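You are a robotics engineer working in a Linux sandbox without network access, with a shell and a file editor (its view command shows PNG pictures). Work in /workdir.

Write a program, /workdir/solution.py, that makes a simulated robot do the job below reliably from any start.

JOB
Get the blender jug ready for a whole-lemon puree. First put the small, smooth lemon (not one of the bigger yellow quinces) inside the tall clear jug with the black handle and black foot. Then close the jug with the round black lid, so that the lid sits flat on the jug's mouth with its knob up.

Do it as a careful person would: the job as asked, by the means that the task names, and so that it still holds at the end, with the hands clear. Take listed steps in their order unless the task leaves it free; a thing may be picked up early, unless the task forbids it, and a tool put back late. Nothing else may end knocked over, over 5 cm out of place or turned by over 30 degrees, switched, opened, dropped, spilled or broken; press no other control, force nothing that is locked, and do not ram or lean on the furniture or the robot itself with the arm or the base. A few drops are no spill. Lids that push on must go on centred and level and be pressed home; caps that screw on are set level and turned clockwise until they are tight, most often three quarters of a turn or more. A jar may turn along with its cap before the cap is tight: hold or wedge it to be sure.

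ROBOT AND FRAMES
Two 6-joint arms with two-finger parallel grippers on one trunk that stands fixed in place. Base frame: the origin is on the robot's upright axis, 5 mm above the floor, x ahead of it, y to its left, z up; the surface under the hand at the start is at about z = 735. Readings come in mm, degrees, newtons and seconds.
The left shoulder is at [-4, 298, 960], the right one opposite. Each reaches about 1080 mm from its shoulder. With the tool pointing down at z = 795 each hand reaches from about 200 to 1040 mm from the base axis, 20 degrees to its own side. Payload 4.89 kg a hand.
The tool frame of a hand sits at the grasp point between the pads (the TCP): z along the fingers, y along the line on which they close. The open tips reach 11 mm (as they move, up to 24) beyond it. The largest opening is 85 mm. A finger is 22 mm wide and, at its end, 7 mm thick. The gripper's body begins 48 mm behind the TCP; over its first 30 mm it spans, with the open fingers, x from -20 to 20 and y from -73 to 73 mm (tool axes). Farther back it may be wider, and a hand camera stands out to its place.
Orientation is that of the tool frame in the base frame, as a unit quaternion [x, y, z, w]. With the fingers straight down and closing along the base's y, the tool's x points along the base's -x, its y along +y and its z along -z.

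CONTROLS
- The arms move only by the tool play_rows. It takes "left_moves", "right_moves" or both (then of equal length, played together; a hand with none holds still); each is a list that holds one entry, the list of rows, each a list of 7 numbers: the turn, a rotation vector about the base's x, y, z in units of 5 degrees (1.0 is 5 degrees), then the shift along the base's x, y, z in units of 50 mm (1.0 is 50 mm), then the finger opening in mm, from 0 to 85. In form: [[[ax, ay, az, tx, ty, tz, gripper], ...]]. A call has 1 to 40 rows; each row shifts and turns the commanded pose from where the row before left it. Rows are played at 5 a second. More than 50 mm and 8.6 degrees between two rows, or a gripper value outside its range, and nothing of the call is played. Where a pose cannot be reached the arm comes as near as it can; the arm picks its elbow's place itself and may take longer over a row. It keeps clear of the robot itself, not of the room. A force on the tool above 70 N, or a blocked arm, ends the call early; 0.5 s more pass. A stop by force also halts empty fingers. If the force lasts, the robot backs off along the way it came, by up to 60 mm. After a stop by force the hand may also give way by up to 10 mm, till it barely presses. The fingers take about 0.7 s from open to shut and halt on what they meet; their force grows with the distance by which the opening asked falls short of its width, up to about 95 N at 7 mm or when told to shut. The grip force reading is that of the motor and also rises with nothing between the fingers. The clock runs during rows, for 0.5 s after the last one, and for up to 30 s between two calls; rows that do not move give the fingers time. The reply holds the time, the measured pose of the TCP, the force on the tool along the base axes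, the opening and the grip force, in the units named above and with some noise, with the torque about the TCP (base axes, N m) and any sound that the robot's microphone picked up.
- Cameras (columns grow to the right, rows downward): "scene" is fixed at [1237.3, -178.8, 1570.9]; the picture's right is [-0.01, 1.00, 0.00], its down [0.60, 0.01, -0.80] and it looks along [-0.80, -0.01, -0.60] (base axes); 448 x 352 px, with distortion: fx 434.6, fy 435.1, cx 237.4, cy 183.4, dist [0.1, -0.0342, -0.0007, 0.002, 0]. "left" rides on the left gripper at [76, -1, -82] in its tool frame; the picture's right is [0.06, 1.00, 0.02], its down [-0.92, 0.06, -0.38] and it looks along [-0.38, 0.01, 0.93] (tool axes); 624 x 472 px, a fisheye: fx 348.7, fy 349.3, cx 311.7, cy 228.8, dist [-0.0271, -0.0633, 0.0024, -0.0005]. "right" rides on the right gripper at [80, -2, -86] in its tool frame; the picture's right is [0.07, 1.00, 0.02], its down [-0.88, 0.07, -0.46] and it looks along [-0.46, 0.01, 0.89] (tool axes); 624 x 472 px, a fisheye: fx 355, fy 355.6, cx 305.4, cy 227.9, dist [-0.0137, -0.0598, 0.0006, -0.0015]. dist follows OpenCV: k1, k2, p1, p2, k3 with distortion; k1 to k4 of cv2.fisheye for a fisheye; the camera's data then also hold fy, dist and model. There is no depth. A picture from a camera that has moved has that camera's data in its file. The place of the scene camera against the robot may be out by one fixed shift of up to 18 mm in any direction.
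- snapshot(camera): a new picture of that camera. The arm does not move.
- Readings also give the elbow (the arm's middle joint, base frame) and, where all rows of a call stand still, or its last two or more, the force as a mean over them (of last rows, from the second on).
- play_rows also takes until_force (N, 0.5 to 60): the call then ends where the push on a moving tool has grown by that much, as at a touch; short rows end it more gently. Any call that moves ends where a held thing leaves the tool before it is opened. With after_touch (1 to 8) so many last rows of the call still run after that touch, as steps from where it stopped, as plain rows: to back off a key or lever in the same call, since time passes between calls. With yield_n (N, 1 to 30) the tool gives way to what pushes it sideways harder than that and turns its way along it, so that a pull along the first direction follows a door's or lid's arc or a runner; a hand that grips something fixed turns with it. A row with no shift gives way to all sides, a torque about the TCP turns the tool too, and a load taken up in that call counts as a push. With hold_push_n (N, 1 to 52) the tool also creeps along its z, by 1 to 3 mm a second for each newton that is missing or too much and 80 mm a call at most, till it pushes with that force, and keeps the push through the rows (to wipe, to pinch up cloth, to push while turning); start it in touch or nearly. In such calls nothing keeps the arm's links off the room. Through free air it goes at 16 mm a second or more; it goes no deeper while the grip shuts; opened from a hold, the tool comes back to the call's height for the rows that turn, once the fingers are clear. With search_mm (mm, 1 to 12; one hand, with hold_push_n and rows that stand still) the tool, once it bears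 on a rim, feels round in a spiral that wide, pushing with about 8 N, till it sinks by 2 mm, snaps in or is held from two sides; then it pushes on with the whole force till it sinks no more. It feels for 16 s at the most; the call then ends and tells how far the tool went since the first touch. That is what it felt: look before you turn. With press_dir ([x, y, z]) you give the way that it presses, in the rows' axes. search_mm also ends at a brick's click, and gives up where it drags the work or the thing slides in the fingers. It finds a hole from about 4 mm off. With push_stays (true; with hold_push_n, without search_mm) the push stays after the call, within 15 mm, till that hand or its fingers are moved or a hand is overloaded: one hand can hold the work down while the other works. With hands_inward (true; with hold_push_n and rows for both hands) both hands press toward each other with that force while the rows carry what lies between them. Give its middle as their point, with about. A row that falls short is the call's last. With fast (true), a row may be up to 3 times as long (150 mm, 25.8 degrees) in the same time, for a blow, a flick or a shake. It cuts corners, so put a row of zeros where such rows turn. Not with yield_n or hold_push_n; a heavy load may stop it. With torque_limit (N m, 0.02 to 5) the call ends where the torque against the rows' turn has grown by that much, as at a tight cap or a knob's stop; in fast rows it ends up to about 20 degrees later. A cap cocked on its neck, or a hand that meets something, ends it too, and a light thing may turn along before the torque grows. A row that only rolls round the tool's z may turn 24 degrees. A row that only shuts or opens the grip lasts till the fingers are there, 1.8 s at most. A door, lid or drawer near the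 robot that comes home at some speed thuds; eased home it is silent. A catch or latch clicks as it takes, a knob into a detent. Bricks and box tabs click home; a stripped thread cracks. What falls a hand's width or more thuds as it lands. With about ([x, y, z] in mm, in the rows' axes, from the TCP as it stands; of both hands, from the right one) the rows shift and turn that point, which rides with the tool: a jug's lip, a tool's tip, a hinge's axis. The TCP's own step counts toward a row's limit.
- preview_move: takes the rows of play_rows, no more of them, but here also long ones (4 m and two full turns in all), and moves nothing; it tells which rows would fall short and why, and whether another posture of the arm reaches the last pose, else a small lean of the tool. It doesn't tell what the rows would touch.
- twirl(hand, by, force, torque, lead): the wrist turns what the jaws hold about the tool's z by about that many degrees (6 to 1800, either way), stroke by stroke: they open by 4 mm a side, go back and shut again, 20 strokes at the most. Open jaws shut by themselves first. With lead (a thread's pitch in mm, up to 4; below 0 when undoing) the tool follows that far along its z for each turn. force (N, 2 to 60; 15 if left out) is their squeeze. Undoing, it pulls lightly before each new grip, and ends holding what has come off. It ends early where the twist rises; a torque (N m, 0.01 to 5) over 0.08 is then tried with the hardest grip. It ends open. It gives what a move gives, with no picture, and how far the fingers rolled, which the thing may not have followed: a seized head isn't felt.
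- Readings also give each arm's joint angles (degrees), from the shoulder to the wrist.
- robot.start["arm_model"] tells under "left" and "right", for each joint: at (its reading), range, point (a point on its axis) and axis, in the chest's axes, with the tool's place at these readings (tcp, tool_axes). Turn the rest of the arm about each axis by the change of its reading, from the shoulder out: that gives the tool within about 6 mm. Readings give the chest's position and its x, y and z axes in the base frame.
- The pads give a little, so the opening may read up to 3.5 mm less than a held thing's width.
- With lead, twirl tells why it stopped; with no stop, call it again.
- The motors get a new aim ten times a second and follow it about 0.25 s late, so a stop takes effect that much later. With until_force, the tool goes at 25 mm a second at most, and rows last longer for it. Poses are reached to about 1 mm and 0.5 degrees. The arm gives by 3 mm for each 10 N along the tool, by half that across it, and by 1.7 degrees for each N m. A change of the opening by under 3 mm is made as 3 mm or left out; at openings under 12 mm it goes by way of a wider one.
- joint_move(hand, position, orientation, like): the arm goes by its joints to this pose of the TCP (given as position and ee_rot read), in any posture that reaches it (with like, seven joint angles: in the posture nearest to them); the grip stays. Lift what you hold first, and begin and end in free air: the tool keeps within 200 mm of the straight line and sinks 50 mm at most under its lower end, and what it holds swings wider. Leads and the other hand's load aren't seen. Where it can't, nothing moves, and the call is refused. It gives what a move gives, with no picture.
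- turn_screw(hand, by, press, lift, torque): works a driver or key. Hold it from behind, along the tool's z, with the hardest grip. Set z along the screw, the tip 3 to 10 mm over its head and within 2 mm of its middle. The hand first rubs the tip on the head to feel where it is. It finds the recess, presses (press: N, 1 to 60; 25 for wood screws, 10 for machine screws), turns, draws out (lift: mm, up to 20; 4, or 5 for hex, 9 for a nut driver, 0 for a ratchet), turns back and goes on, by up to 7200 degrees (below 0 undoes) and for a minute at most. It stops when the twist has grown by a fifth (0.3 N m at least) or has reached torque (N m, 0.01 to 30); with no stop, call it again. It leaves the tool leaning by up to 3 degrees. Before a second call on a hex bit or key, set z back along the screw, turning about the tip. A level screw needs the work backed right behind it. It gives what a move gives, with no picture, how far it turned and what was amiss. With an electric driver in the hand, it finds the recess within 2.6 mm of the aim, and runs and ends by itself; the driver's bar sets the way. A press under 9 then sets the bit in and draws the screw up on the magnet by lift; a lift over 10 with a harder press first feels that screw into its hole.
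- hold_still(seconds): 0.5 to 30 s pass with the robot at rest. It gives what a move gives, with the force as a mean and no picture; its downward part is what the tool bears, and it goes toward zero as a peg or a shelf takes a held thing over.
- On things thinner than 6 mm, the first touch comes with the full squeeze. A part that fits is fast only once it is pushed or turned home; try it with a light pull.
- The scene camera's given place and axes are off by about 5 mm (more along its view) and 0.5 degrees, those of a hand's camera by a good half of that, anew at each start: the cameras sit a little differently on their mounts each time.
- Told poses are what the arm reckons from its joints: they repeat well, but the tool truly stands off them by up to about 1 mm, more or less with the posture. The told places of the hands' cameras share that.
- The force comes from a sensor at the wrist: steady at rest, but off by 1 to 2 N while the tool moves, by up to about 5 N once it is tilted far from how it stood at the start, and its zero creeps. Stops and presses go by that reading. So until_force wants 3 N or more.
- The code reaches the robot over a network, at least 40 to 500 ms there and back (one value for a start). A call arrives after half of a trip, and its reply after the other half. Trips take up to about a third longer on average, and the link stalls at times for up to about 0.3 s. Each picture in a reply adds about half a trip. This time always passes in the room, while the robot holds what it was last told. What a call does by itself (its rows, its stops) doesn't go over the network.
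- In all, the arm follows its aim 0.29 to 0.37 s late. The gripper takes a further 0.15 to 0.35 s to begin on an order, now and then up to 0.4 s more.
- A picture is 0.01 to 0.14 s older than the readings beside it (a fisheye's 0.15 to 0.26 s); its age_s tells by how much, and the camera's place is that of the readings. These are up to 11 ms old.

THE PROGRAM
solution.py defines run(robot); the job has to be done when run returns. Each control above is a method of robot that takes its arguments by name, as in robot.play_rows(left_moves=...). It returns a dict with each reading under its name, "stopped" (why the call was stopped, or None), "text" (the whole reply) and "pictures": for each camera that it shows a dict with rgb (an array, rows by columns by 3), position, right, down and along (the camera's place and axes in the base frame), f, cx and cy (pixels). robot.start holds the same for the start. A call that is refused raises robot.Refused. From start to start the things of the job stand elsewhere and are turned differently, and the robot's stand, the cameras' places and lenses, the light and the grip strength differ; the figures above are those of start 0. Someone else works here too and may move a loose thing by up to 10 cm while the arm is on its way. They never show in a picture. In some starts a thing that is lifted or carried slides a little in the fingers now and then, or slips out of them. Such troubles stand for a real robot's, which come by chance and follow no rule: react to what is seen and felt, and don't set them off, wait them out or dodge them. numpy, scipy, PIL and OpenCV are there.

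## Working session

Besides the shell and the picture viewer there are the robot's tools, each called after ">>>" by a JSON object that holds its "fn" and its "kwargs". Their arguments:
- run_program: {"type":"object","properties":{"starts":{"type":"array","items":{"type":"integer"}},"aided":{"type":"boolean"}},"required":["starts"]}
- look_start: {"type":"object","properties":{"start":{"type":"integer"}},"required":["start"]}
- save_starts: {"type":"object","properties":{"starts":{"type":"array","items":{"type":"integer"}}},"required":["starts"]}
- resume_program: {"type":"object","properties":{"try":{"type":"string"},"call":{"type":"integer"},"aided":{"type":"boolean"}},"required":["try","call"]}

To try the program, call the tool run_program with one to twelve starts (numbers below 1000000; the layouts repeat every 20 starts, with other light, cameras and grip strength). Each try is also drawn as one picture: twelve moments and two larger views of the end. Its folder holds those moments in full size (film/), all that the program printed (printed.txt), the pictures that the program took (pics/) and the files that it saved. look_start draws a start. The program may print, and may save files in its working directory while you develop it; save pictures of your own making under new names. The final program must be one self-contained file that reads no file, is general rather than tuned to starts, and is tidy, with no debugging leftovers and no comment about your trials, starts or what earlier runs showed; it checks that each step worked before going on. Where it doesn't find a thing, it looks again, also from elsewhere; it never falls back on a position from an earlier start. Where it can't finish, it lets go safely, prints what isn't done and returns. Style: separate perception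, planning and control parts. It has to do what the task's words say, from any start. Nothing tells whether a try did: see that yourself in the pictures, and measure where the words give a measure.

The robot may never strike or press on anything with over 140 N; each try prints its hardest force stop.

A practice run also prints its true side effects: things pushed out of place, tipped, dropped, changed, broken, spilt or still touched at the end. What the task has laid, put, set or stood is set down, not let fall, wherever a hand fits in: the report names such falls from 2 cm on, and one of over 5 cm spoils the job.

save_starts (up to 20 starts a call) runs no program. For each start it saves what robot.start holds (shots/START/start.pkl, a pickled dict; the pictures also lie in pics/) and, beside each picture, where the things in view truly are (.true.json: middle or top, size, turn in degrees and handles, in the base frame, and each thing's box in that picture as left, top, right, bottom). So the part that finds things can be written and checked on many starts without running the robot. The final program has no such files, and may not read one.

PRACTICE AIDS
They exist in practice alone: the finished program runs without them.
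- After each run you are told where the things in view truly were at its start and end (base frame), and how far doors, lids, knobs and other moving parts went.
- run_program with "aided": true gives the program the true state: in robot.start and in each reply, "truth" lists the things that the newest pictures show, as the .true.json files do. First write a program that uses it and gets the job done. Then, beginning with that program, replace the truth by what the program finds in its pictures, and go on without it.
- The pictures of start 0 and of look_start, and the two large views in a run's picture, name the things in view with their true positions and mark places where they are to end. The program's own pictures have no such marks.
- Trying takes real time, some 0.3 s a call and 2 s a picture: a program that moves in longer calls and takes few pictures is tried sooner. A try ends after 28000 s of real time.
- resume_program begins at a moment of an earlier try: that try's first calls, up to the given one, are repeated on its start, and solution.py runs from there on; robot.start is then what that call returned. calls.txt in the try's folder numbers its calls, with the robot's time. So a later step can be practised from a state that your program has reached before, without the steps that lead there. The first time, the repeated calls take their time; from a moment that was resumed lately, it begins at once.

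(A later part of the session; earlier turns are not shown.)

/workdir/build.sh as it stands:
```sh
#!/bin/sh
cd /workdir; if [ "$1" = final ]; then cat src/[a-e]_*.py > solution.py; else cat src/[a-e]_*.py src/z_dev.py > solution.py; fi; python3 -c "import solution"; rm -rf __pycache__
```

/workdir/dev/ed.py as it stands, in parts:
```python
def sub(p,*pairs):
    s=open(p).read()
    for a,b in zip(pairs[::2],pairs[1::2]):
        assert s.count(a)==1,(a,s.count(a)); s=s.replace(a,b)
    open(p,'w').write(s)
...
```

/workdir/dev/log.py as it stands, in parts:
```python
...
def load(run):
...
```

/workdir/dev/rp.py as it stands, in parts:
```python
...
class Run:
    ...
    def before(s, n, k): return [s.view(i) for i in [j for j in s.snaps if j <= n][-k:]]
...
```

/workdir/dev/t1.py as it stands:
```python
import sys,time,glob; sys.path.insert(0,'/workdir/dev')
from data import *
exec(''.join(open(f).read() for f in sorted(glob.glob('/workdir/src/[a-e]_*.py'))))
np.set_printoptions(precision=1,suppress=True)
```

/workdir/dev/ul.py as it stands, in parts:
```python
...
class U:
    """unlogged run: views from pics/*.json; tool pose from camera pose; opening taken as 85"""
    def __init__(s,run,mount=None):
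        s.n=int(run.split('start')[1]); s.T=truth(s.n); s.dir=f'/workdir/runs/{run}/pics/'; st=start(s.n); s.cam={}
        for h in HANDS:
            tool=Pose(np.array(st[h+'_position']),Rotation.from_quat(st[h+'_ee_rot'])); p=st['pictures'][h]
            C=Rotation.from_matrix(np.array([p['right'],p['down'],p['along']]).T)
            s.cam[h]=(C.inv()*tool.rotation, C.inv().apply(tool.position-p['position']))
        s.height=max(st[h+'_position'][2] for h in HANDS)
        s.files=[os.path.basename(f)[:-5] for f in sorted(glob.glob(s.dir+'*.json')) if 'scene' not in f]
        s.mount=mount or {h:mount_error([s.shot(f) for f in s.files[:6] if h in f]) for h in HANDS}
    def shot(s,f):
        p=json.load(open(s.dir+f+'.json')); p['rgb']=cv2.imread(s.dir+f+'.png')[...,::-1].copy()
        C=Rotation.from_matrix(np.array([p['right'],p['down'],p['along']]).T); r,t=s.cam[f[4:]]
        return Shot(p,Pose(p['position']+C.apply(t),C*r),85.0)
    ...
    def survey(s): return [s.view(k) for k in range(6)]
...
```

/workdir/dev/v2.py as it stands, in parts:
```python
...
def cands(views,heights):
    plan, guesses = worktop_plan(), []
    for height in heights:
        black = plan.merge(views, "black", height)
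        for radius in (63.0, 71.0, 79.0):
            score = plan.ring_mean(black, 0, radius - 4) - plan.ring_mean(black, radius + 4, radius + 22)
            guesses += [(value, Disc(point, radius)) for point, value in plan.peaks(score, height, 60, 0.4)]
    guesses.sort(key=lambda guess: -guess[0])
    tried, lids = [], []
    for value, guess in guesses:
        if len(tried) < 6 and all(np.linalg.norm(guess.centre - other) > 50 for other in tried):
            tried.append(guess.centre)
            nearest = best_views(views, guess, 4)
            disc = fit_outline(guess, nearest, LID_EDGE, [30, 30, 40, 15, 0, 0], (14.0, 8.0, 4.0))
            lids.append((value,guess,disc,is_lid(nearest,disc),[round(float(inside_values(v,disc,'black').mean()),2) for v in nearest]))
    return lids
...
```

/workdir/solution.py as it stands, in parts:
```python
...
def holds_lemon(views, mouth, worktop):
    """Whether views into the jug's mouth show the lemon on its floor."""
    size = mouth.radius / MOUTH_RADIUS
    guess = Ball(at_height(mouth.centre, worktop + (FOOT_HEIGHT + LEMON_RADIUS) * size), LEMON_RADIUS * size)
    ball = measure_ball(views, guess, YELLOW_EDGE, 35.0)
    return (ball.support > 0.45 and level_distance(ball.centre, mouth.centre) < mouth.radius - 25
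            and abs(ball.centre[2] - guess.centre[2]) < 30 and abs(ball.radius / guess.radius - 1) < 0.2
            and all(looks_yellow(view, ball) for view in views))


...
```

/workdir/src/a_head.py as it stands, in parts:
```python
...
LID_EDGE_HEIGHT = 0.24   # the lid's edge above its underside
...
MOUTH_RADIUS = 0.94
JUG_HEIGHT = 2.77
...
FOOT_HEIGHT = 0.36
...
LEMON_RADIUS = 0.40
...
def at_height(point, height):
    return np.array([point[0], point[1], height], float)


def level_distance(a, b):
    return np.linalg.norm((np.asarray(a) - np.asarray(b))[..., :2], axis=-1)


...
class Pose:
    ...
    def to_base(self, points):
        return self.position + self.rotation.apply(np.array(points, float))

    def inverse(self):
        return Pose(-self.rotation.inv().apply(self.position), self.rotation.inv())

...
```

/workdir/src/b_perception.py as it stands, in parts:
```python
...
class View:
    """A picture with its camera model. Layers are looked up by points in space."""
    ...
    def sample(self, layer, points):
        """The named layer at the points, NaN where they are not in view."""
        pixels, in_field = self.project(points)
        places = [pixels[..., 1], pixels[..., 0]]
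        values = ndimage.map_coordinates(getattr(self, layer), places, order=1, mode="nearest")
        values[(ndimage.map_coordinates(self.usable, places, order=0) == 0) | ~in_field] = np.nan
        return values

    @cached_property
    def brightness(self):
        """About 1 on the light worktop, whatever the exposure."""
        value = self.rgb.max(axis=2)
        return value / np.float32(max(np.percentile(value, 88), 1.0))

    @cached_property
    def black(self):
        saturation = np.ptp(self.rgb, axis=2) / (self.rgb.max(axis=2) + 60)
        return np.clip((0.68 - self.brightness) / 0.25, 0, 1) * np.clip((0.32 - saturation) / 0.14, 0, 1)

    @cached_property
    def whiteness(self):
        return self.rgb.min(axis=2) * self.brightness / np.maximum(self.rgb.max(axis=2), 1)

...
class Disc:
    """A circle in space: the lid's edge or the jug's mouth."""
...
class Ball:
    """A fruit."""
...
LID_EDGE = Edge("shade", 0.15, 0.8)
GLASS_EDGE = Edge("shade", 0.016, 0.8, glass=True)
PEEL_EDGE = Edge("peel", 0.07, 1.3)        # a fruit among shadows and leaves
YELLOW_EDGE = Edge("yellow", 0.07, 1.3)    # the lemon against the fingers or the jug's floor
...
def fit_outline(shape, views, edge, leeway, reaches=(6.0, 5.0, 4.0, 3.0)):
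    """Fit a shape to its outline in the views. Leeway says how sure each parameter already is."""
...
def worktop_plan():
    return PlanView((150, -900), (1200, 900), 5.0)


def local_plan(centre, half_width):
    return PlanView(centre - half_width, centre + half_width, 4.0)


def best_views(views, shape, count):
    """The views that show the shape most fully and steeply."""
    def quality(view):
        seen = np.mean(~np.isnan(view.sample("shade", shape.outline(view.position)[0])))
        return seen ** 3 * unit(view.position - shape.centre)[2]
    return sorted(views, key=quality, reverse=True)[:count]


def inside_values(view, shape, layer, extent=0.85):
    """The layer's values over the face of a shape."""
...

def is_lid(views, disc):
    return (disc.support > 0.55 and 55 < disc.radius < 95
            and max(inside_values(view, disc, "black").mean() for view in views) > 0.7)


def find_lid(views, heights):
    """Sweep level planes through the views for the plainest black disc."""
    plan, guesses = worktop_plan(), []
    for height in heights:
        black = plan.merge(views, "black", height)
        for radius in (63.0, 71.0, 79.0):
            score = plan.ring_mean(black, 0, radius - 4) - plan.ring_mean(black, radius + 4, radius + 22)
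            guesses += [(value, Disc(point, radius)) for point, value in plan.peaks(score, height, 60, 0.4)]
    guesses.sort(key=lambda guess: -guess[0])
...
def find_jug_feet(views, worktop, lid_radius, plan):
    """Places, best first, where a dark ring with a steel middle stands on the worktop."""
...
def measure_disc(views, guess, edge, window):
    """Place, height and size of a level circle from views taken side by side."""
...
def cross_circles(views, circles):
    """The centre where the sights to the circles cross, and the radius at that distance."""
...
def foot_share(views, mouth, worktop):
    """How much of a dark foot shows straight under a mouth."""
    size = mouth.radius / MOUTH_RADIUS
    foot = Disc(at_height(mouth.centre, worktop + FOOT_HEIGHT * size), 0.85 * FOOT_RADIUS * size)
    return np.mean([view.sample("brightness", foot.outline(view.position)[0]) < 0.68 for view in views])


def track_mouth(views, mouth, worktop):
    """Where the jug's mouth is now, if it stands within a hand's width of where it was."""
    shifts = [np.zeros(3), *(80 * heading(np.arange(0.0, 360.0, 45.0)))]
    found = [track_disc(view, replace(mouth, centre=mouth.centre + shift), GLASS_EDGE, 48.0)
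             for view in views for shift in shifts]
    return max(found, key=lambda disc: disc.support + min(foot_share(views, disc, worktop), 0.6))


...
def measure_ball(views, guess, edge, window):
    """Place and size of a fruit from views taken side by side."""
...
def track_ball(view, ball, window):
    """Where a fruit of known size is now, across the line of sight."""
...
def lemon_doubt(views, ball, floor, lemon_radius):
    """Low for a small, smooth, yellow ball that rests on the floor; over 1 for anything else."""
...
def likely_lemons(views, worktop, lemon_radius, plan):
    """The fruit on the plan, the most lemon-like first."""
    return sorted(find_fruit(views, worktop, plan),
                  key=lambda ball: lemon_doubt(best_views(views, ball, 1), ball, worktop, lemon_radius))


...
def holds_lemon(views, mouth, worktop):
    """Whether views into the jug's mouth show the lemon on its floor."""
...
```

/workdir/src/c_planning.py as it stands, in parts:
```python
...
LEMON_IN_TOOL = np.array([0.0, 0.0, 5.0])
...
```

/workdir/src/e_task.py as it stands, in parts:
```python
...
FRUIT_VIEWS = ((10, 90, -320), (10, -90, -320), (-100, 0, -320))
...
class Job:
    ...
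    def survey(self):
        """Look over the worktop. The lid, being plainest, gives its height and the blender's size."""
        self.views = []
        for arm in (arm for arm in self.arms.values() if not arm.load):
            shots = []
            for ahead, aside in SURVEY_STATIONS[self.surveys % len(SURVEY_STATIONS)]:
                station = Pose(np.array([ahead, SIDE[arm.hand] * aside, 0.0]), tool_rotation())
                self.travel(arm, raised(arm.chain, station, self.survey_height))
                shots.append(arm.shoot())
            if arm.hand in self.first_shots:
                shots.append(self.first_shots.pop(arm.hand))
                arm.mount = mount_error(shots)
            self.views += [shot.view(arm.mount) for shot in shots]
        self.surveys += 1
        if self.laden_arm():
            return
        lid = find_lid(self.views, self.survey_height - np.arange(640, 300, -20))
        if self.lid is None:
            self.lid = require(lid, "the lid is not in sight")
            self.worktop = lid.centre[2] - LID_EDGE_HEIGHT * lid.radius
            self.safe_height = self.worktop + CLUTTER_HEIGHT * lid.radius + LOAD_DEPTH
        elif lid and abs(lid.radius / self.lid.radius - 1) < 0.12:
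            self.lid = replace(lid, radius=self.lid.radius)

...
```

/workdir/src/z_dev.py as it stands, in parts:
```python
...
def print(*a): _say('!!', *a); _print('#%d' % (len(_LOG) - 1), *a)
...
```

```bash
cd /workdir/dev && cat > v5.py <<'E'
from v2 import *
from multiprocessing import Pool
View.grain=cached_property(lambda s: np.abs(s.shade-cv2.GaussianBlur(s.shade,(0,0),2.0))); View.grain.__set_name__(View,'grain')
View.grainb=cached_property(lambda s: np.abs(s.brightness-cv2.GaussianBlur(s.brightness,(0,0),2.0))); View.grainb.__set_name__(View,'grainb')
def job(x):
    run,T,mount,cs=x
    u=U(run,mount); vs=u.survey(); out=[]
    for val,g,d,ok,bl in cs:
        if d.support<0.4: continue
        near=best_views(vs,d,4)
        own=[fit_outline(d,[v],LID_EDGE,[4,4,0,1,0,0],(6.,3.)).support for v in near]
        kind='T' if np.linalg.norm(d.centre-T['lid'])<20 else 'F' if level_distance(d.centre,T['lid'])>50 else '?'
        out.append(dict(run=run,kind=kind,val=val,d=d,own=own,black=[inside_values(v,d,'black').mean() for v in near],
          grain=[np.median(inside_values(v,d,'grain',0.8)) for v in near],grainb=[np.median(inside_values(v,d,'grainb',0.8)) for v in near],T=T))
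    return out
if __name__=='__main__':
    cv2.setNumThreads(1)
    res=Pool(2).map(job,pickle.load(open('/tmp/lids.pkl','rb')),1); pickle.dump(sum(res,[]),open('/tmp/lids2.pkl','wb'))
E
python3 - <<'E'
s=open('/workdir/dev/ul.py').read()
s=s.replace("def __init__(s,run):","def __init__(s,run,mount=None):").replace("s.mount={h:","s.mount=mount or {h:")
open('/workdir/dev/ul.py','w').write(s)
E
time OMP_NUM_THREADS=1 OPENBLAS_NUM_THREADS=1 python3 v5.py
cat > v6.py <<'E'
from v2 import *
C=pickle.load(open('/tmp/lids2.pkl','rb'))
P=lambda x: np.round(np.percentile(x,[0,2,10,50,90,98,100]),3).tolist()
for k in 'TF?':
    X=[c for c in C if c['kind']==k]; print(k,len(X))
    if not X: continue
    for f in ('own','black','grain','grainb'):
        print('  ',f,'first',P([c[f][0] for c in X]),'mean2',P([np.mean(c[f][:2]) for c in X]))
    print('   support',P([c['d'].support for c in X]))
for c in sorted([c for c in C if c['kind']!='T'],key=lambda c:c['grainb'][0])[:14]: print(c['run'],c['kind'],c['d'].centre,'r%.0f s%.2f'%(c['d'].radius,c['d'].support),[np.round(c[f],3).tolist()[:3] for f in('own','black')],np.round(np.array(c['grainb'])*1000))
E
python3 v6.py
```

```text
T 265
   own first [0.917, 1.0, 1.0, 1.0, 1.0, 1.0, 1.0] mean2 [0.944, 0.958, 1.0, 1.0, 1.0, 1.0, 1.0]
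   black first [0.805, 0.83, 0.903, 0.99, 1.0, 1.0, 1.0] mean2 [0.805, 0.869, 0.922, 0.989, 1.0, 1.0, 1.0]
   grain first [0.006, 0.006, 0.007, 0.008, 0.012, 0.014, 0.017] mean2 [0.006, 0.006, 0.007, 0.008, 0.013, 0.016, 0.017]
   grainb first [0.002, 0.002, 0.002, 0.003, 0.004, 0.005, 0.006] mean2 [0.002, 0.002, 0.002, 0.003, 0.005, 0.006, 0.006]
   support [0.569, 0.6, 0.774, 0.873, 0.96, 0.998, 1.0]
F 149
   own first [0.194, 0.375, 0.444, 0.75, 0.975, 0.983, 1.0] mean2 [0.206, 0.221, 0.283, 0.746, 0.967, 0.983, 1.0]
   black first [0.566, 0.655, 0.753, 0.898, 0.984, 0.997, 1.0] mean2 [0.283, 0.43, 0.498, 0.872, 0.967, 0.994, 0.996]
   grain first [0.009, 0.013, 0.043, 0.062, 0.107, 0.172, 0.35] mean2 [0.005, 0.015, 0.041, 0.061, 0.089, 0.131, 0.213]
   grainb first [0.004, 0.006, 0.02, 0.029, 0.043, 0.061, 0.095] mean2 [0.002, 0.003, 0.018, 0.028, 0.043, 0.054, 0.068]
   support [0.4, 0.411, 0.434, 0.683, 0.918, 0.961, 0.972]
? 4
   own first [1.0, 1.0, 1.0, 1.0, 1.0, 1.0, 1.0] mean2 [1.0, 1.0, 1.0, 1.0, 1.0, 1.0, 1.0]
   black first [0.824, 0.824, 0.826, 0.908, 0.992, 0.996, 0.996] mean2 [0.828, 0.828, 0.828, 0.91, 0.994, 0.995, 0.995]
   grain first [0.007, 0.007, 0.007, 0.008, 0.008, 0.008, 0.008] mean2 [0.007, 0.007, 0.007, 0.008, 0.008, 0.008, 0.008]
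   grainb first [0.003, 0.003, 0.003, 0.003, 0.003, 0.003, 0.003] mean2 [0.003, 0.003, 0.003, 0.003, 0.003, 0.003, 0.003]
   support [0.46, 0.464, 0.481, 0.534, 0.655, 0.696, 0.706]
023_start202 ? [411.9 335.3 754.1] r82 s0.71 [[1.0, 1.0, 1.0], [0.9829999804496765, 1.0, 0.8960000276565552]] [3. 3. 6. 4.]
015_start24 ? [430.  363.4 913.2] r70 s0.46 [[1.0, 1.0, 0.092], [0.9959999918937683, 0.9940000176429749, 0.5040000081062317]] [ 3.  3. 19. 20.]
051_start1050 ? [495.  214.7 785.9] r63 s0.53 [[1.0, 1.0, 0.058], [0.8330000042915344, 0.8230000138282776, 0.8220000267028809]] [ 3.  4.  6. 10.]
051_start1050 ? [486.9 206.5 689.6] r76 s0.54 [[1.0, 1.0, 0.067], [0.8240000009536743, 0.8339999914169312, 0.8519999980926514]] [ 3.  3.  6. 15.]
054_start244 F [414.1 345.  967.9] r62 s0.65 [[1.0, 1.0, 0.033], [0.9670000076293945, 0.9649999737739563, 0.578000009059906]] [ 4.  5.  6. 22.]
047_start229 F [626.7 884.2 901.1] r65 s0.55 [[0.531, 0.0, 0.0], [0.997, 0.0, 0.0]] [5. 0. 0. 0.]
020_start207 F [408.  884.5 714.8] r80 s0.57 [[0.381, 0.381, 0.0], [0.855, 0.908, 0.0]] [5. 5. 0. 0.]
020_start207 F [653.9 886.3 746.1] r53 s0.48 [[0.52, 0.0, 0.0], [0.995, 0.0, 0.0]] [6. 0. 0. 0.]
052_start37 F [ 443.9 -893.   921.2] r78 s0.64 [[0.636, 0.0, 0.0], [0.998, 0.0, 0.0]] [7. 0. 0. 0.]
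052_start37 F [ 420.  -809.6  974.1] r71 s0.67 [[0.651, 0.0, 0.0], [0.997, 0.0, 0.0]] [7. 0. 0. 0.]
016_start21 F [ 689.2 -890.1  827.8] r66 s0.68 [[0.683, 0.0, 0.0], [0.982, 0.0, 0.0]] [9. 0. 0. 0.]
016_start21 F [ 651.5 -829.7  868.2] r60 s0.68 [[0.683, 0.0, 0.0], [0.982, 0.0, 0.0]] [9. 0. 0. 0.]
053_start236 F [515.7 470.2 918.7] r67 s0.45 [[0.667, 0.408, 0.575], [0.9789999723434448, 0.9750000238418579, 0.9649999737739563]] [16. 16. 23. 17.]
019_start121 F [706.6 651.8 817.2] r53 s0.52 [[0.808, 0.769, 0.542], [0.9580000042915344, 0.9940000176429749, 0.8980000019073486]] [17. 15. 36. 28.]
real	0m26.054s
user	0m49.135s
sys	0m1.640s
```

```bash
cd /workdir/dev && cat > v7.py <<'E'
from v2 import *
C=pickle.load(open('/tmp/lids2.pkl','rb'))
P=lambda x: np.round(np.percentile(x,[0,2,10,50,90,98,100]),3).tolist()
T=[c for c in C if c['kind']=='T']
print('third',P([c['own'][2] for c in T]),'fourth',P([c['own'][3] for c in T]),'mean3',P([np.mean(c['own'][:3]) for c in T]),'mean4',P([np.mean(c['own']) for c in T]))
F=[c for c in C if c['kind']!='T' and c['grain'][0]<0.035]
for c in F: print(c['run'],c['kind'],'v%.2f s%.2f g%.3f'%(c['val'],c['d'].support,c['grain'][0]),np.round(c['own'],2).tolist())
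res=pickle.load(open('/tmp/lids.pkl','rb'))
print([ (r[0],[i for i,c in enumerate(r[3]) if np.linalg.norm(c[2].centre-r[1]['lid'])<20][:1]) for r in res if np.linalg.norm(r[3][0][2].centre-r[1]['lid'])>20])
for c in sorted(T,key=lambda c:-abs(c['d'].centre[2]-.24*c['d'].radius-c['T']['z0']))[:12]: print(c['run'],'dz %.1f dr %.1f v%.2f s%.2f'%(c['d'].centre[2]-.24*c['d'].radius-c['T']['z0'],c['d'].radius-c['T']['lr'],c['val'],c['d'].support),c['T']['lid'],np.round(c['own'],2).tolist())
E
python3 v7.py
```

```text
third [0.25, 0.9, 0.95, 1.0, 1.0, 1.0, 1.0] fourth [0.549, 0.671, 0.848, 0.958, 1.0, 1.0, 1.0] mean3 [0.75, 0.956, 0.971, 1.0, 1.0, 1.0, 1.0] mean4 [0.7, 0.914, 0.953, 0.988, 1.0, 1.0, 1.0]
015_start24 ? v0.69 s0.46 g0.008 [1.0, 1.0, 0.09, 0.16]
023_start202 ? v0.83 s0.71 g0.008 [1.0, 1.0, 1.0, 0.91]
020_start207 F v0.89 s0.48 g0.012 [0.52, 0.0, 0.0, 0.0]
020_start207 F v0.82 s0.57 g0.013 [0.38, 0.38, 0.0, 0.0]
047_start229 F v0.81 s0.55 g0.009 [0.53, 0.0, 0.0, 0.0]
054_start244 F v0.72 s0.65 g0.012 [1.0, 1.0, 0.03, 0.08]
057_start259 F v0.57 s0.92 g0.032 [0.97, 0.98, 0.96, 0.0]
051_start1050 ? v0.67 s0.53 g0.007 [1.0, 1.0, 0.06, 0.09]
051_start1050 ? v0.62 s0.54 g0.007 [1.0, 1.0, 0.07, 0.14]
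[('023_start202', [1])]
018_start44 dz -12.9 dr 4.3 v0.80 s0.88 [459. 385. 845.] [1.0, 1.0, 1.0, 0.92]
018_start44 dz -12.9 dr 4.3 v0.63 s0.84 [459. 385. 845.] [1.0, 1.0, 1.0, 0.92]
051_start205 dz 12.3 dr 0.1 v0.88 s0.58 [467. 221. 756.] [1.0, 1.0, 1.0, 0.94]
051_start53 dz -10.5 dr 2.7 v0.79 s0.84 [453. 343. 750.] [1.0, 1.0, 0.95, 0.92]
051_start53 dz -10.5 dr 2.7 v0.94 s0.85 [453. 343. 750.] [1.0, 1.0, 0.95, 0.92]
015_start24 dz -10.3 dr 3.7 v0.77 s0.86 [459. 385. 845.] [1.0, 1.0, 0.9, 0.93]
015_start24 dz -10.1 dr 3.7 v0.95 s0.88 [459. 385. 845.] [1.0, 1.0, 0.9, 0.93]
051_start53 dz -9.1 dr 2.3 v0.68 s0.82 [453. 343. 750.] [1.0, 1.0, 0.95, 0.92]
015_start24 dz -8.1 dr 3.4 v0.84 s0.81 [459. 385. 845.] [1.0, 1.0, 0.9, 0.93]
023_start204 dz 7.7 dr 1.1 v0.72 s0.83 [459. 385. 845.] [1.0, 1.0, 1.0, 0.89]
023_start204 dz 7.5 dr 1.2 v0.97 s0.85 [459. 385. 845.] [1.0, 1.0, 1.0, 0.89]
047_start229 dz 7.3 dr 0.6 v0.74 s0.78 [482. 315. 817.] [1.0, 1.0, 0.73, 0.74]
```

```bash
cd /workdir/dev && cat > v8.py <<'E'
from v5 import *
def job(x):
    run,T,mount,cs=x
    u=U(run,mount); vs=u.survey(); out=[]
    for val,g,d,ok,bl in cs:
        near=best_views(vs,g,6)
        own=[fit_outline(d,[v],LID_EDGE,[10,10,0,3,0,0],(14.,8.,4.)) for v in near]
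        r={}
        for k in (3,4,6):
            good=[(v,o) for v,o in zip(near[:k],own) if o.support>0.7]
            if len(good)>=2: r[k]=cross_circles([v for v,o in good],[(o.centre,o.radius,0) for v,o in good])
        out.append(dict(run=run,val=val,d=d,g=g,own=[o.support for o in own],r=r,T=T,grain=np.median(inside_values(near[0],own[0],'grain',0.8)),black=inside_values(near[0],own[0],'black').mean()))
    return out
if __name__=='__main__':
    cv2.setNumThreads(1)
    res=Pool(2).map(job,pickle.load(open('/tmp/lids.pkl','rb')),1); pickle.dump(res,open('/tmp/lids3.pkl','wb'))
E
time OMP_NUM_THREADS=1 OPENBLAS_NUM_THREADS=1 python3 v8.py
cat > v9.py <<'E'
from v2 import *
R=pickle.load(open('/tmp/lids3.pkl','rb'))
P=lambda x: np.round(np.percentile(x,[0,2,10,50,90,98,100]),2).tolist()
first=[cs[0] for cs in R]
print('first is lid',sum(level_distance(c['d'].centre,c['T']['lid'])<20 for c in first),len(first))
print('joint',P([c['d'].centre[2]-.24*c['d'].radius-c['T']['z0'] for c in first]))
for k in (3,4,6):
    print(k,'dz',P([c['r'][k][0][2]-.24*c['r'][k][1]-c['T']['z0'] for c in first]),'dr',P([c['r'][k][1]-c['T']['lr'] for c in first]),'own',P([np.mean(c['own'][:k]) for c in first]))
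for c in sorted(first,key=lambda c:-abs(c['r'][4][0][2]-.24*c['r'][4][1]-c['T']['z0']))[:6]: print(c['run'],[round(c['r'][k][0][2]-.24*c['r'][k][1]-c['T']['z0'],1) for k in (3,4,6)],np.round(c['own'],2).tolist())
F=[c for cs in R for c in cs if level_distance(c['d'].centre,c['T']['lid'])>120]
print('false grain',P([c['grain'] for c in F if np.mean(c['own'][:3])>0.7]),'true',P([c['grain'] for c in first]))
E
python3 v9.py
```

```text
first is lid 104 104
joint [-18.7, -10.47, -4.62, -0.83, 2.13, 7.21, 12.32]
3 dz [-12.63, -10.46, -4.46, -0.63, 3.17, 5.32, 12.94] dr [0.45, 0.64, 1.06, 1.74, 2.58, 3.65, 4.43] own [0.94, 0.96, 0.97, 1.0, 1.0, 1.0, 1.0]
4 dz [-15.06, -9.7, -4.89, -1.16, 3.14, 5.37, 10.21] dr [0.91, 0.99, 1.39, 2.09, 2.69, 4.0, 4.69] own [0.9, 0.92, 0.95, 0.99, 1.0, 1.0, 1.0]
6 dz [-13.25, -7.92, -5.6, -1.68, 2.67, 5.13, 7.86] dr [0.9, 1.33, 1.69, 2.38, 2.93, 3.5, 4.39] own [0.7, 0.75, 0.88, 0.96, 0.99, 1.0, 1.0]
023_start202 [np.float64(-12.6), np.float64(-15.1), np.float64(-13.2)] [1.0, 1.0, 1.0, 0.91, 0.83, 1.0]
018_start44 [np.float64(-10.6), np.float64(-11.5), np.float64(-8.0)] [1.0, 1.0, 1.0, 0.93, 1.0, 0.64]
051_start205 [np.float64(9.8), np.float64(10.2), np.float64(7.9)] [1.0, 1.0, 1.0, 0.94, 0.88, 1.0]
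015_start24 [np.float64(-11.0), np.float64(-9.7), np.float64(-7.0)] [1.0, 1.0, 0.9, 0.92, 0.92, 1.0]
051_start53 [np.float64(-8.1), np.float64(-9.3), np.float64(-7.3)] [1.0, 1.0, 0.95, 0.92, 1.0, 0.82]
052_start213 [np.float64(12.9), np.float64(7.3), np.float64(6.2)] [1.0, 0.95, 0.92, 1.0, 0.79, 1.0]
false grain [0.04, 0.04, 0.04, 0.06, 0.08, 0.1, 0.13] true [0.01, 0.01, 0.01, 0.01, 0.01, 0.01, 0.02]
real	0m41.367s
user	1m19.065s
sys	0m1.434s
```

```bash
cd /workdir/dev && cat ed.py | head -20; python3 - <<'E'
from ed import *
sub(B,'''    @cached_property
    def green(self):''','''    @cached_property
    def grain(self):
        """About 0 on a plain face, higher on speckles and slots."""
        return np.abs(self.shade - cv2.GaussianBlur(self.shade, (0, 0), 2.0))

    @cached_property
    def green(self):''',
'''def is_lid(views, disc):
    return (disc.support > 0.55 and 55 < disc.radius < 95
            and max(inside_values(view, disc, "black").mean() for view in views) > 0.7)
''','''def is_lid(views, disc):
    """Whether a circle has about the lid's size and a plain black face."""
    view, = best_views(views, disc, 1)
    return (disc.support > 0.55 and 55 < disc.radius < 95 and inside_values(view, disc, "black").mean() > 0.6
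            and np.median(inside_values(view, disc, "grain")) < 0.028)


def fit_far_lid(views, guess):
    """The lid's edge in views from far apart. They disagree by some mm, so each gives its own support."""
    disc = fit_outline(guess, views, LID_EDGE, [30, 30, 40, 15, 0, 0], (14.0, 8.0, 4.0))
    supports = [fit_outline(disc, [view], LID_EDGE, [4, 4, 0, 1, 0, 0], (6.0, 3.0)).support for view in views]
    return replace(disc, support=float(np.mean(supports)))
''',
'''if len(tried) < 6 and''','''if len(tried) < 8 and''',
'''            disc = fit_outline(guess, nearest, LID_EDGE, [30, 30, 40, 15, 0, 0], (14.0, 8.0, 4.0))
''','''            disc = fit_far_lid(nearest, guess)
''')
E
cat > w1.py <<'E'
from rp import *
import re
from multiprocessing import Pool
def job(run):
    r=Run(run); n=0; rows=[]
    for l in r.trace:
        if l.startswith('  #'): n=int(l.split()[0][1:])
        elif l.startswith('fit_tilted_lid') or l.startswith('fit_outline'):
            c=np.array(l.split('[')[1].split(']')[0].split(),float); R_=float(re.search(r' r([\d.]+)',l).group(1)); s=float(re.search(r' s([\d.]+)',l).group(1))
            if ' t' not in l: continue
            vs=r.before(n,1 if 'tilted' in l else 2); d=Disc(c,R_); v,=best_views(vs,d,1)
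            rows.append((run,n,'hand' if 'tilted' in l else 'over',s,inside_values(v,d,'black').mean(),np.median(inside_values(v,d,'grain'))))
    return rows
if __name__=='__main__':
    runs=[d.split('/')[-2] for d in sorted(glob.glob('../runs/0[1245]*/trace.txt'))]
    runs=[r for r in runs if r>='015' and glob.glob(f'../runs/{r}/pics/000_left.png')]
    rows=sum(Pool(2).map(job,runs),[])
    P=lambda x: np.round(np.percentile(x,[0,2,10,50,90,98,100]),3).tolist()
    for k in('hand','over'):
        X=[x for x in rows if x[2]==k and x[3]>0.5]; print(k,len(X),'support',P([x[3] for x in X]),'black',P([x[4] for x in X]),'grain',P([x[5] for x in X]))
        for x in sorted(X,key=lambda x:x[4])[:4]+sorted(X,key=lambda x:-x[5])[:3]+sorted(X,key=lambda x:x[3])[:4]: print('   %s %d %s s%.2f b%.2f g%.3f'%x)
E
OMP_NUM_THREADS=1 python3 w1.py
```

```text
def sub(p,*pairs):
    s=open(p).read()
    for a,b in zip(pairs[::2],pairs[1::2]):
        assert s.count(a)==1,(a,s.count(a)); s=s.replace(a,b)
    open(p,'w').write(s)
def between(p,a,b):
    s=open(p).read(); i=s.index(a); return s[i:s.index(b,i)]
A,B,C,D,E=['/workdir/src/'+f+'.py' for f in 'a_head b_perception c_planning d_control e_task'.split()]
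hand 167 support [0.86, 0.916, 0.95, 1.0, 1.0, 1.0, 1.0] black [0.721, 0.75, 0.839, 0.935, 0.989, 0.996, 0.999] grain [0.003, 0.004, 0.004, 0.006, 0.01, 0.012, 0.014]
   041_start2 183 hand s0.94 b0.72 g0.004
   052_start2 142 hand s0.95 b0.75 g0.004
   018_start44 75 hand s0.95 b0.75 g0.003
   018_start44 78 hand s0.96 b0.75 g0.004
   018_start41 83 hand s0.98 b0.99 g0.014
   018_start41 86 hand s1.00 b0.98 g0.013
   017_start32 85 hand s1.00 b1.00 g0.013
   051_start221 112 hand s0.86 b0.98 g0.010
   052_start81 131 hand s0.86 b0.99 g0.005
   015_start34 87 hand s0.90 b0.93 g0.005
   019_start81 167 hand s0.91 b0.96 g0.004
over 191 support [0.93, 0.95, 0.97, 1.0, 1.0, 1.0, 1.0] black [0.751, 0.782, 0.858, 0.952, 0.998, 1.0, 1.0] grain [0.004, 0.005, 0.005, 0.007, 0.01, 0.012, 0.013]
   051_start42 52 over s1.00 b0.75 g0.007
   051_start42 83 over s0.99 b0.77 g0.006
   052_start2 153 over s0.97 b0.77 g0.004
   041_start2 197 over s0.97 b0.77 g0.004
   018_start41 66 over s1.00 b0.99 g0.013
   018_start41 97 over s0.99 b1.00 g0.013
   044_start1066 52 over s1.00 b0.98 g0.012
   041_start1008 84 over s0.93 b0.96 g0.008
   017_start30 116 over s0.94 b0.90 g0.006
   017_start31 120 over s0.95 b1.00 g0.006
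   023_start30 118 over s0.95 b0.99 g0.006
```

```bash
cd /workdir/dev && python3 - <<'E'
from ed import *
sub(B,'inside_values(view, disc, "black").mean() > 0.6','inside_values(view, disc, "black").mean() > 0.5')
sub(E,'''        if self.lid is None:
            self.lid = require''','''        if self.mouth is None:
            self.lid = require''',
'''        """Look over the worktop. The lid, being plainest, gives its height and the blender's size."""''',
'''        """Look over the worktop. Till the jug is found, the lid gives its height and the blender's size."""''')
E
cat > w2.py <<'E'
from ul import *
from multiprocessing import Pool
def job(x):
    run,T,mount,_=x
    u=U(run,mount); vs=u.survey(); o=dict(run=run)
    lid=find_lid(vs,u.height-np.arange(640,300,-20)); o['lid']=lid
    if lid is None or level_distance(lid.centre,T['lid'])>20: print('LID WRONG',run,lid,flush=True); return o
    wt=lid.centre[2]-LID_EDGE_HEIGHT*lid.radius; o['dz']=wt-T['z0']; o['wt']=wt
    feet=find_jug_feet(vs,wt,lid.radius,worktop_plan())
    o['feet']=[(float(level_distance(p,T['jug'])),float(s),p) for p,s in feet]
    lr=LEMON_RADIUS*(T['jr']+1.2)/MOUTH_RADIUS
    fr=likely_lemons(vs,wt,lr,worktop_plan()); o['lemon_rank']=next((i for i,b in enumerate(fr) if level_distance(b.centre,T['lemon'])<30),99)
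    o['near_rank']=next((i for i,b in enumerate(fr) if level_distance(b.centre,T['lemon'])<130),99)
    o['mouth']=[]; o['hand']=[]; o['fruit']=[]
    tools=[]
    for f in u.files:
        p=json.load(open(u.dir+f+'.json')); C=Rotation.from_matrix(np.array([p['right'],p['down'],p['along']]).T); r,t=u.cam[f[4:]]
        tools.append(Pose(p['position']+C.apply(t),C*r))
    for k in range(6,len(tools)-1):
        a,b=tools[k],tools[k+1]; la,lb=a.inverse().to_base(T['jug']),b.inverse().to_base(T['jug'])
        if np.linalg.norm(la[:2]-[38,35])<25 and np.linalg.norm(lb[:2]-[38,-35])<25 and abs(np.linalg.norm(a.position-b.position)-70)<4 and len(o['mouth'])<6:
            views=[u.view(k),u.view(k+1)]
            g=Disc(at_height(T['jug'],wt+JUG_HEIGHT*lid.radius),MOUTH_RADIUS*lid.radius) if not o['mouth'] else o['mouth'][0]['m']
            near=track_mouth(views,g,wt); m=measure_disc(views,near,GLASS_EDGE,25.)
            size=m.radius/MOUTH_RADIUS; gb=Ball(at_height(m.centre,wt+(FOOT_HEIGHT+LEMON_RADIUS)*size),LEMON_RADIUS*size); ball=measure_ball(views,gb,YELLOW_EDGE,35.)
            o['mouth'].append(dict(f=u.files[k],m=m,err=m.centre-T['jug'],s=m.support,rr=m.radius/lid.radius-MOUTH_RADIUS,hr=(m.centre[2]-wt)/lid.radius-JUG_HEIGHT,foot=foot_share(views,m,wt),
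               bs=ball.support,bd=m.radius-25-level_distance(ball.centre,m.centre),bz=ball.centre[2]-gb.centre[2],br=ball.radius/gb.radius-1,by=min(np.percentile(inside_values(v,ball,'yellow'),75) for v in views),holds=holds_lemon(views,m,wt),
               mid=min(np.percentile(inside_values(v,gb,'yellow'),75) for v in views)))
        if np.linalg.norm(a.position-T['lemon'])<18 and not o['hand']:
            sh=u.shot(u.files[k]); sh.opening=min(85,2*T['r']+15); v=sh.view(u.mount[u.files[k][4:]])
            seen=track_ball(v,Ball(a.to_base(LEMON_IN_TOOL),T['r']+1),18.); o['hand'].append((u.files[k],seen.support,np.percentile(inside_values(v,seen,'yellow'),75)))
        if k+2<len(tools) and not o['fruit']:
            ls=[t.inverse().to_base(T['lemon']) for t in tools[k:k+3]]
            if all(np.linalg.norm(l[:2]+np.array(w[:2]))<50 for l,w in zip(ls,FRUIT_VIEWS)):
                views=[u.view(j) for j in range(k,k+3)]; fruit=likely_lemons(views,wt,lr,local_plan(T['lemon'],170.))
                ms=[measure_ball(views,n,PEEL_EDGE,25.) for n in fruit[:2]]
                o['fruit']=[(float(level_distance(m.centre,T['lemon'])),lemon_doubt(views,m,wt,lr)) for m in ms]
    return o
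if __name__=='__main__':
    cv2.setNumThreads(1)
    res=Pool(2).map(job,pickle.load(open('/tmp/lids.pkl','rb')),1); pickle.dump(res,open('/tmp/audit.pkl','wb'))
E
time OMP_NUM_THREADS=1 OPENBLAS_NUM_THREADS=1 python3 w2.py
```

```text
Still running in the background as job /tmp/bash_jobs.1000/9bb9a3553f2b (pid 14453).
```

```bash
cd /workdir/dev && cat /tmp/bash_jobs.1000/9bb9a3553f2b/std*; cat > w3.py <<'E'
from ul import *
R=pickle.load(open('/tmp/audit.pkl','rb'))
P=lambda x: np.round(np.percentile(x,[0,2,10,50,90,98,100]),2).tolist()
print(len(R),'lid support',P([o['lid'].support for o in R]),'dz',P([o['dz'] for o in R]))
print('foot rank',np.bincount([next((i for i,f in enumerate(o['feet']) if f[0]<25),5) for o in R]),'score',P([max([f[1] for f in o['feet'] if f[0]<25]+[0]) for o in R]),'third',P([([f[1] for f in o['feet']]+[.04]*3)[2] for o in R]))
print('lemon rank',np.bincount([min(o['lemon_rank'],12) for o in R]),'near',np.bincount([min(o['near_rank'],12) for o in R]))
M=[(o['run'],m) for o in R for m in o['mouth']]
first=[(o['run'],o['mouth'][0]) for o in R if o['mouth']]
for nm,X in(('first',first),('holds',[x for x in M if x[1]['holds']])):
    print(nm,len(X))
    for k in ('s','rr','hr','foot','bs','bd','bz','br','by','mid'): print('   ',k,P([m[k] for _,m in X]))
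print('false holds on first',[r for r,m in first if m['holds']])
for r,m in M:
    if not m['holds'] and m['mid']>0.1: print('  ?',r,m['f'],{k:round(float(m[k]),2) for k in ('s','foot','bs','bd','bz','br','by','mid')})
H=[(o['run'],)+o['hand'][0] for o in R if o['hand']]; print('hand',len(H),P([h[2] for h in H]),P([h[3] for h in H])); print(sorted(H,key=lambda h:h[2])[:4],sorted(H,key=lambda h:h[3])[:4])
F=[(o['run'],o['fruit']) for o in R if o['fruit']]; print('fruit',len(F),'first true',sum(f[0][0]<15 for _,f in F),P([f[0][1] for _,f in F]),'second',P([f[1][1] for _,f in F if len(f)>1]))
print([(r,np.round(f,2).tolist()) for r,f in sorted(F,key=lambda x:-x[1][0][1])[:4]])
E
python3 w3.py
```

```text
real	16m12.388s
user	31m38.681s
sys	0m2.673s
104 lid support [0.9, 0.91, 0.95, 0.99, 1.0, 1.0, 1.0] dz [-18.7, -10.47, -4.62, -0.83, 2.13, 7.21, 12.32]
foot rank [103   1] score [0.13, 0.15, 0.18, 0.24, 0.27, 0.29, 0.29] third [0.04, 0.04, 0.05, 0.06, 0.09, 0.09, 0.11]
lemon rank [102   2] near [103   1]
first 104
    s [0.76, 0.77, 0.83, 0.9, 0.94, 0.96, 0.97]
    rr [-0.04, -0.02, -0.01, 0.0, 0.01, 0.01, 0.02]
    hr [-0.12, -0.07, -0.02, 0.01, 0.05, 0.09, 0.16]
    foot [0.75, 0.77, 0.92, 1.0, 1.0, 1.0, 1.0]
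    bs [0.0, 0.0, 0.0, 0.01, 0.22, 0.35, 0.4]
    bd [8.5, 12.46, 16.31, 37.8, 48.76, 49.57, 49.86]
    bz [-78.57, -73.39, -59.77, -12.38, 24.5, 53.62, 72.03]
    br [-0.4, -0.28, -0.19, 0.0, 0.66, 0.73, 0.76]
    by [-0.32, -0.27, -0.23, -0.14, -0.08, -0.02, 0.04]
    mid [-0.43, -0.32, -0.27, -0.18, -0.09, -0.06, -0.06]
holds 247
    s [0.62, 0.76, 0.83, 0.9, 0.94, 0.95, 0.96]
    rr [-0.04, -0.02, -0.01, 0.0, 0.01, 0.01, 0.02]
    hr [-0.08, -0.05, -0.02, 0.02, 0.06, 0.11, 0.18]
    foot [0.5, 0.53, 0.69, 0.72, 0.75, 0.77, 0.9]
    bs [0.68, 0.74, 0.78, 0.87, 0.97, 1.0, 1.0]
    bd [14.75, 15.92, 17.21, 20.91, 24.33, 26.06, 39.03]
    bz [-8.39, -5.76, -2.88, 2.61, 7.81, 14.67, 27.83]
    br [-0.04, -0.03, -0.01, 0.01, 0.03, 0.04, 0.08]
    by [0.36, 0.4, 0.48, 0.68, 0.96, 1.04, 1.09]
    mid [0.3, 0.35, 0.42, 0.61, 0.89, 1.01, 1.06]
false holds on first []
hand 102 [0.78, 0.82, 0.87, 0.95, 0.98, 1.0, 1.0] [0.21, 0.28, 0.37, 0.6, 0.86, 0.92, 0.97]
[('024_start218', '034_right', 0.7818181818181819, np.float32(0.9667464)), ('054_start247', '041_right', 0.8181818181818182, np.float32(0.344041)), ('046_start1001', '033_right', 0.8181818181818182, np.float32(0.3384544)), ('046_start61', '033_right', 0.8363636363636363, np.float32(0.41659492))] [('020_start200', '033_right', 0.875, np.float32(0.2057614)), ('020_start206', '033_right', 0.8983050847457628, np.float32(0.229486)), ('054_start246', '040_right', 0.875, np.float32(0.28072792)), ('051_start53', '035_right', 0.8867924528301887, np.float32(0.2858615))]
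fruit 102 first true 102 [0.05, 0.06, 0.1, 0.21, 0.41, 0.51, 0.51] second [0.78, 1.29, 1.38, 1.6, 2.49, 3.3, 4.47]
[('046_start61', [[3.6, 0.51], [81.7, 1.49]]), ('052_start37', [[2.52, 0.51], [145.4, 4.47]]), ('015_start24', [[1.97, 0.51], [83.06, 1.71]]), ('051_start1050', [[1.25, 0.5], [70.29, 1.49]])]
```

```bash
cd /workdir/dev && python3 - <<'E'
from ed import *
sub(B,'abs(ball.centre[2] - guess.centre[2]) < 30','abs(ball.centre[2] - guess.centre[2]) < 45')
E
cd .. && ./build.sh final && cp solution.py v/solution_058.py && diff v/solution_057.py solution.py; awk 'length>120' solution.py; python3 -m pyflakes solution.py 2>/dev/null
```

```text
175a176,180
>     def grain(self):
>         """About 0 on a plain face, higher on speckles and slots."""
>         return np.abs(self.shade - cv2.GaussianBlur(self.shade, (0, 0), 2.0))
> 
>     @cached_property
447,448c452,462
<     return (disc.support > 0.55 and 55 < disc.radius < 95
<             and max(inside_values(view, disc, "black").mean() for view in views) > 0.7)
---
>     """Whether a circle has about the lid's size and a plain black face."""
>     view, = best_views(views, disc, 1)
>     return (disc.support > 0.55 and 55 < disc.radius < 95 and inside_values(view, disc, "black").mean() > 0.5
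>             and np.median(inside_values(view, disc, "grain")) < 0.028)
> 
> 
> def fit_far_lid(views, guess):
>     """The lid's edge in views from far apart. They disagree by some mm, so each gives its own support."""
>     disc = fit_outline(guess, views, LID_EDGE, [30, 30, 40, 15, 0, 0], (14.0, 8.0, 4.0))
>     supports = [fit_outline(disc, [view], LID_EDGE, [4, 4, 0, 1, 0, 0], (6.0, 3.0)).support for view in views]
>     return replace(disc, support=float(np.mean(supports)))
462c476
<         if len(tried) < 6 and all(np.linalg.norm(guess.centre - other) > 50 for other in tried):
---
>         if len(tried) < 8 and all(np.linalg.norm(guess.centre - other) > 50 for other in tried):
465c479
<             disc = fit_outline(guess, nearest, LID_EDGE, [30, 30, 40, 15, 0, 0], (14.0, 8.0, 4.0))
---
>             disc = fit_far_lid(nearest, guess)
663c677
<             and abs(ball.centre[2] - guess.centre[2]) < 30 and abs(ball.radius / guess.radius - 1) < 0.2
---
>             and abs(ball.centre[2] - guess.centre[2]) < 45 and abs(ball.radius / guess.radius - 1) < 0.2
1148c1162
<         """Look over the worktop. The lid, being plainest, gives its height and the blender's size."""
---
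>         """Look over the worktop. Till the jug is found, the lid gives its height and the blender's size."""
1164c1178
<         if self.lid is None:
---
>         if self.mouth is None:
```

>>> {"fn": "run_program", "kwargs": {"starts": [252,254]}}

```text
start 252: the program ran to its end; ended at 188 s after 87 calls; force stops 0; side effects: none; picture: runs/062_start252/film.png
truly, at the start (base frame, mm): lemon middle [699.0, -419.0, 703.0], turned -95.0 degrees; blender jug middle [649.0, 9.0, 772.0], turned -7.0 degrees; blender lid middle [499.0, 210.0, 693.0], turned -175.0 degrees; measuring jug middle [736.0, 240.0, 746.0], turned 147.0 degrees; quince middle [660.0, -518.0, 706.0], turned -135.0 degrees; leafy quince middle [734.0, -454.0, 718.0], turned -94.0 degrees; loose thyme stalk middle [622.0, -392.0, 687.0], turned -95.0 degrees; crumpled tissue middle [666.0, -292.0, 703.0]; plastic stopper middle [639.0, -347.0, 690.0], turned -95.0 degrees; screw cap middle [736.0, -787.0, 935.0], turned -148.0 degrees; open primrose flower middle [403.0, -432.0, 757.0], turned -95.0 degrees; evening primrose flower middle [445.0, -301.0, 739.0], turned -93.0 degrees; mallow flower middle [473.0, -288.0, 729.0], turned -95.0 degrees; wilted primrose flower middle [444.0, -363.0, 723.0], turned -104.0 degrees; glass jar middle [695.0, -623.0, 732.0], turned -145.0 degrees; lemon balm sprig middle [471.0, -331.0, 717.0], turned -93.0 degrees
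truly, at the end (base frame, mm): lemon middle [605.0, 4.0, 731.0], turned -8.0 degrees; blender jug middle [649.0, 9.0, 772.0], turned -7.0 degrees; blender lid middle [626.0, 11.0, 876.0], turned -177.0 degrees; open primrose flower middle [403.0, -432.0, 757.0], turned -95.0 degrees; mixing beaker middle [399.0, -427.0, 756.0], turned -157.0 degrees; peppermint sprig middle [392.0, -424.0, 745.0], turned -95.0 degrees; wooden spoon middle [411.0, -737.0, 825.0], turned 24.0 degrees; red rose middle [401.0, -300.0, 744.0], turned -95.0 degrees; jar lid middle [481.0, 599.0, 718.0], turned -95.0 degrees; evening primrose flower middle [445.0, -301.0, 739.0], turned -93.0 degrees; white yarrow sprig middle [414.0, -359.0, 718.0], turned -92.0 degrees; wide cooking pot middle [440.0, -715.0, 779.0], turned -95.0 degrees; marigold sprig middle [438.0, -358.0, 715.0], turned -93.0 degrees; rosebud sprig middle [455.0, -359.0, 717.0], turned -93.0 degrees; mortar middle [540.0, 446.0, 714.0], turned -62.0 degrees; pink yarrow sprig middle [398.0, -342.0, 710.0], turned -95.0 degrees
truly, parts that move: lid safety pin slides from 0 (shut) to 5 (open) mm: -0 at the start, -0 to -0 on the way, -0 at the end; spray button slides from 0 (shut) to 5 (open) mm: -0 at the start, -0 to -0 on the way, -0 at the end; kitchen scale tare button slides from 0 (shut) to 2 (open) mm: -0 at the start, -0 to -0 on the way, -0 at the end; dial turns from 0 (shut) to 355 (open) degrees: 0 at the start, 0 to 0 on the way, 0 at the end
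Done: the lemon is in the jug and the lid sits flat on its mouth.

start 254: the program ran to its end; ended at 285 s after 138 calls; force stops 0; side effects: none; picture: runs/062_start254/film.png
truly, at the start (base frame, mm): lemon middle [702.0, -344.0, 774.0], turned -87.0 degrees; blender jug middle [352.0, 52.0, 842.0], turned 93.0 degrees; blender lid middle [353.0, 278.0, 764.0], turned -122.0 degrees; evening primrose flower middle [438.0, -262.0, 809.0], turned -85.0 degrees; pink rose middle [409.0, -232.0, 814.0], turned -87.0 degrees; red rose middle [394.0, -267.0, 816.0], turned -87.0 degrees; mint sprig middle [470.0, -254.0, 782.0], turned -88.0 degrees; thyme sprig middle [489.0, -283.0, 779.0], turned -87.0 degrees; lemon balm sprig middle [467.0, -288.0, 787.0], turned -86.0 degrees; short yarrow sprig middle [405.0, -255.0, 779.0], turned -87.0 degrees; rosemary sprig middle [459.0, -313.0, 781.0], turned -85.0 degrees; rosebud sprig middle [456.0, -317.0, 788.0], turned -85.0 degrees; open primrose flower middle [413.0, -396.0, 827.0], turned -87.0 degrees; oval grater middle [553.0, -214.0, 768.0], turned -99.0 degrees; pink yarrow sprig middle [397.0, -309.0, 780.0], turned -87.0 degrees; white yarrow sprig middle [415.0, -323.0, 788.0], turned -85.0 degrees
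truly, at the end (base frame, mm): lemon middle [348.0, 45.0, 799.0], turned 6.0 degrees; blender jug middle [352.0, 48.0, 842.0], turned 92.0 degrees; blender lid middle [352.0, 23.0, 944.0], turned -68.0 degrees; wooden spoon middle [463.0, -694.0, 905.0], turned 31.0 degrees; open primrose flower middle [413.0, -396.0, 827.0], turned -87.0 degrees; screw cap middle [617.0, 466.0, 884.0], turned -48.0 degrees; mixing beaker middle [409.0, -392.0, 826.0], turned -149.0 degrees; peppermint sprig middle [402.0, -389.0, 815.0], turned -87.0 degrees; lid middle [479.0, 605.0, 821.0], turned -130.0 degrees; mortar middle [399.0, 511.0, 789.0], turned -58.0 degrees; wide cooking pot middle [488.0, -668.0, 854.0], turned -87.0 degrees; jar lid middle [402.0, 634.0, 793.0], turned -103.0 degrees; red rose middle [394.0, -267.0, 816.0], turned -87.0 degrees; lavender oil bottle middle [479.0, 605.0, 786.0], turned -130.0 degrees; pestle middle [515.0, 479.0, 765.0], turned -117.0 degrees; white yarrow sprig middle [415.0, -323.0, 788.0], turned -85.0 degrees
truly, parts that move: lid safety pin slides from 0 (shut) to 5 (open) mm: -0 at the start, -0 to 3.5 on the way, 3.5 at the end; spray button slides from 0 (shut) to 5 (open) mm: -0 at the start, -0 to -0 on the way, -0 at the end; dial turns from 0 (shut) to 355 (open) degrees: 0 at the start, 0 to 0 on the way, 0 at the end
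Trouble: the lid has moved.
Trouble: the lid did not go into the mouth.
Done: the lemon is in the jug and the lid sits flat on its mouth.
```

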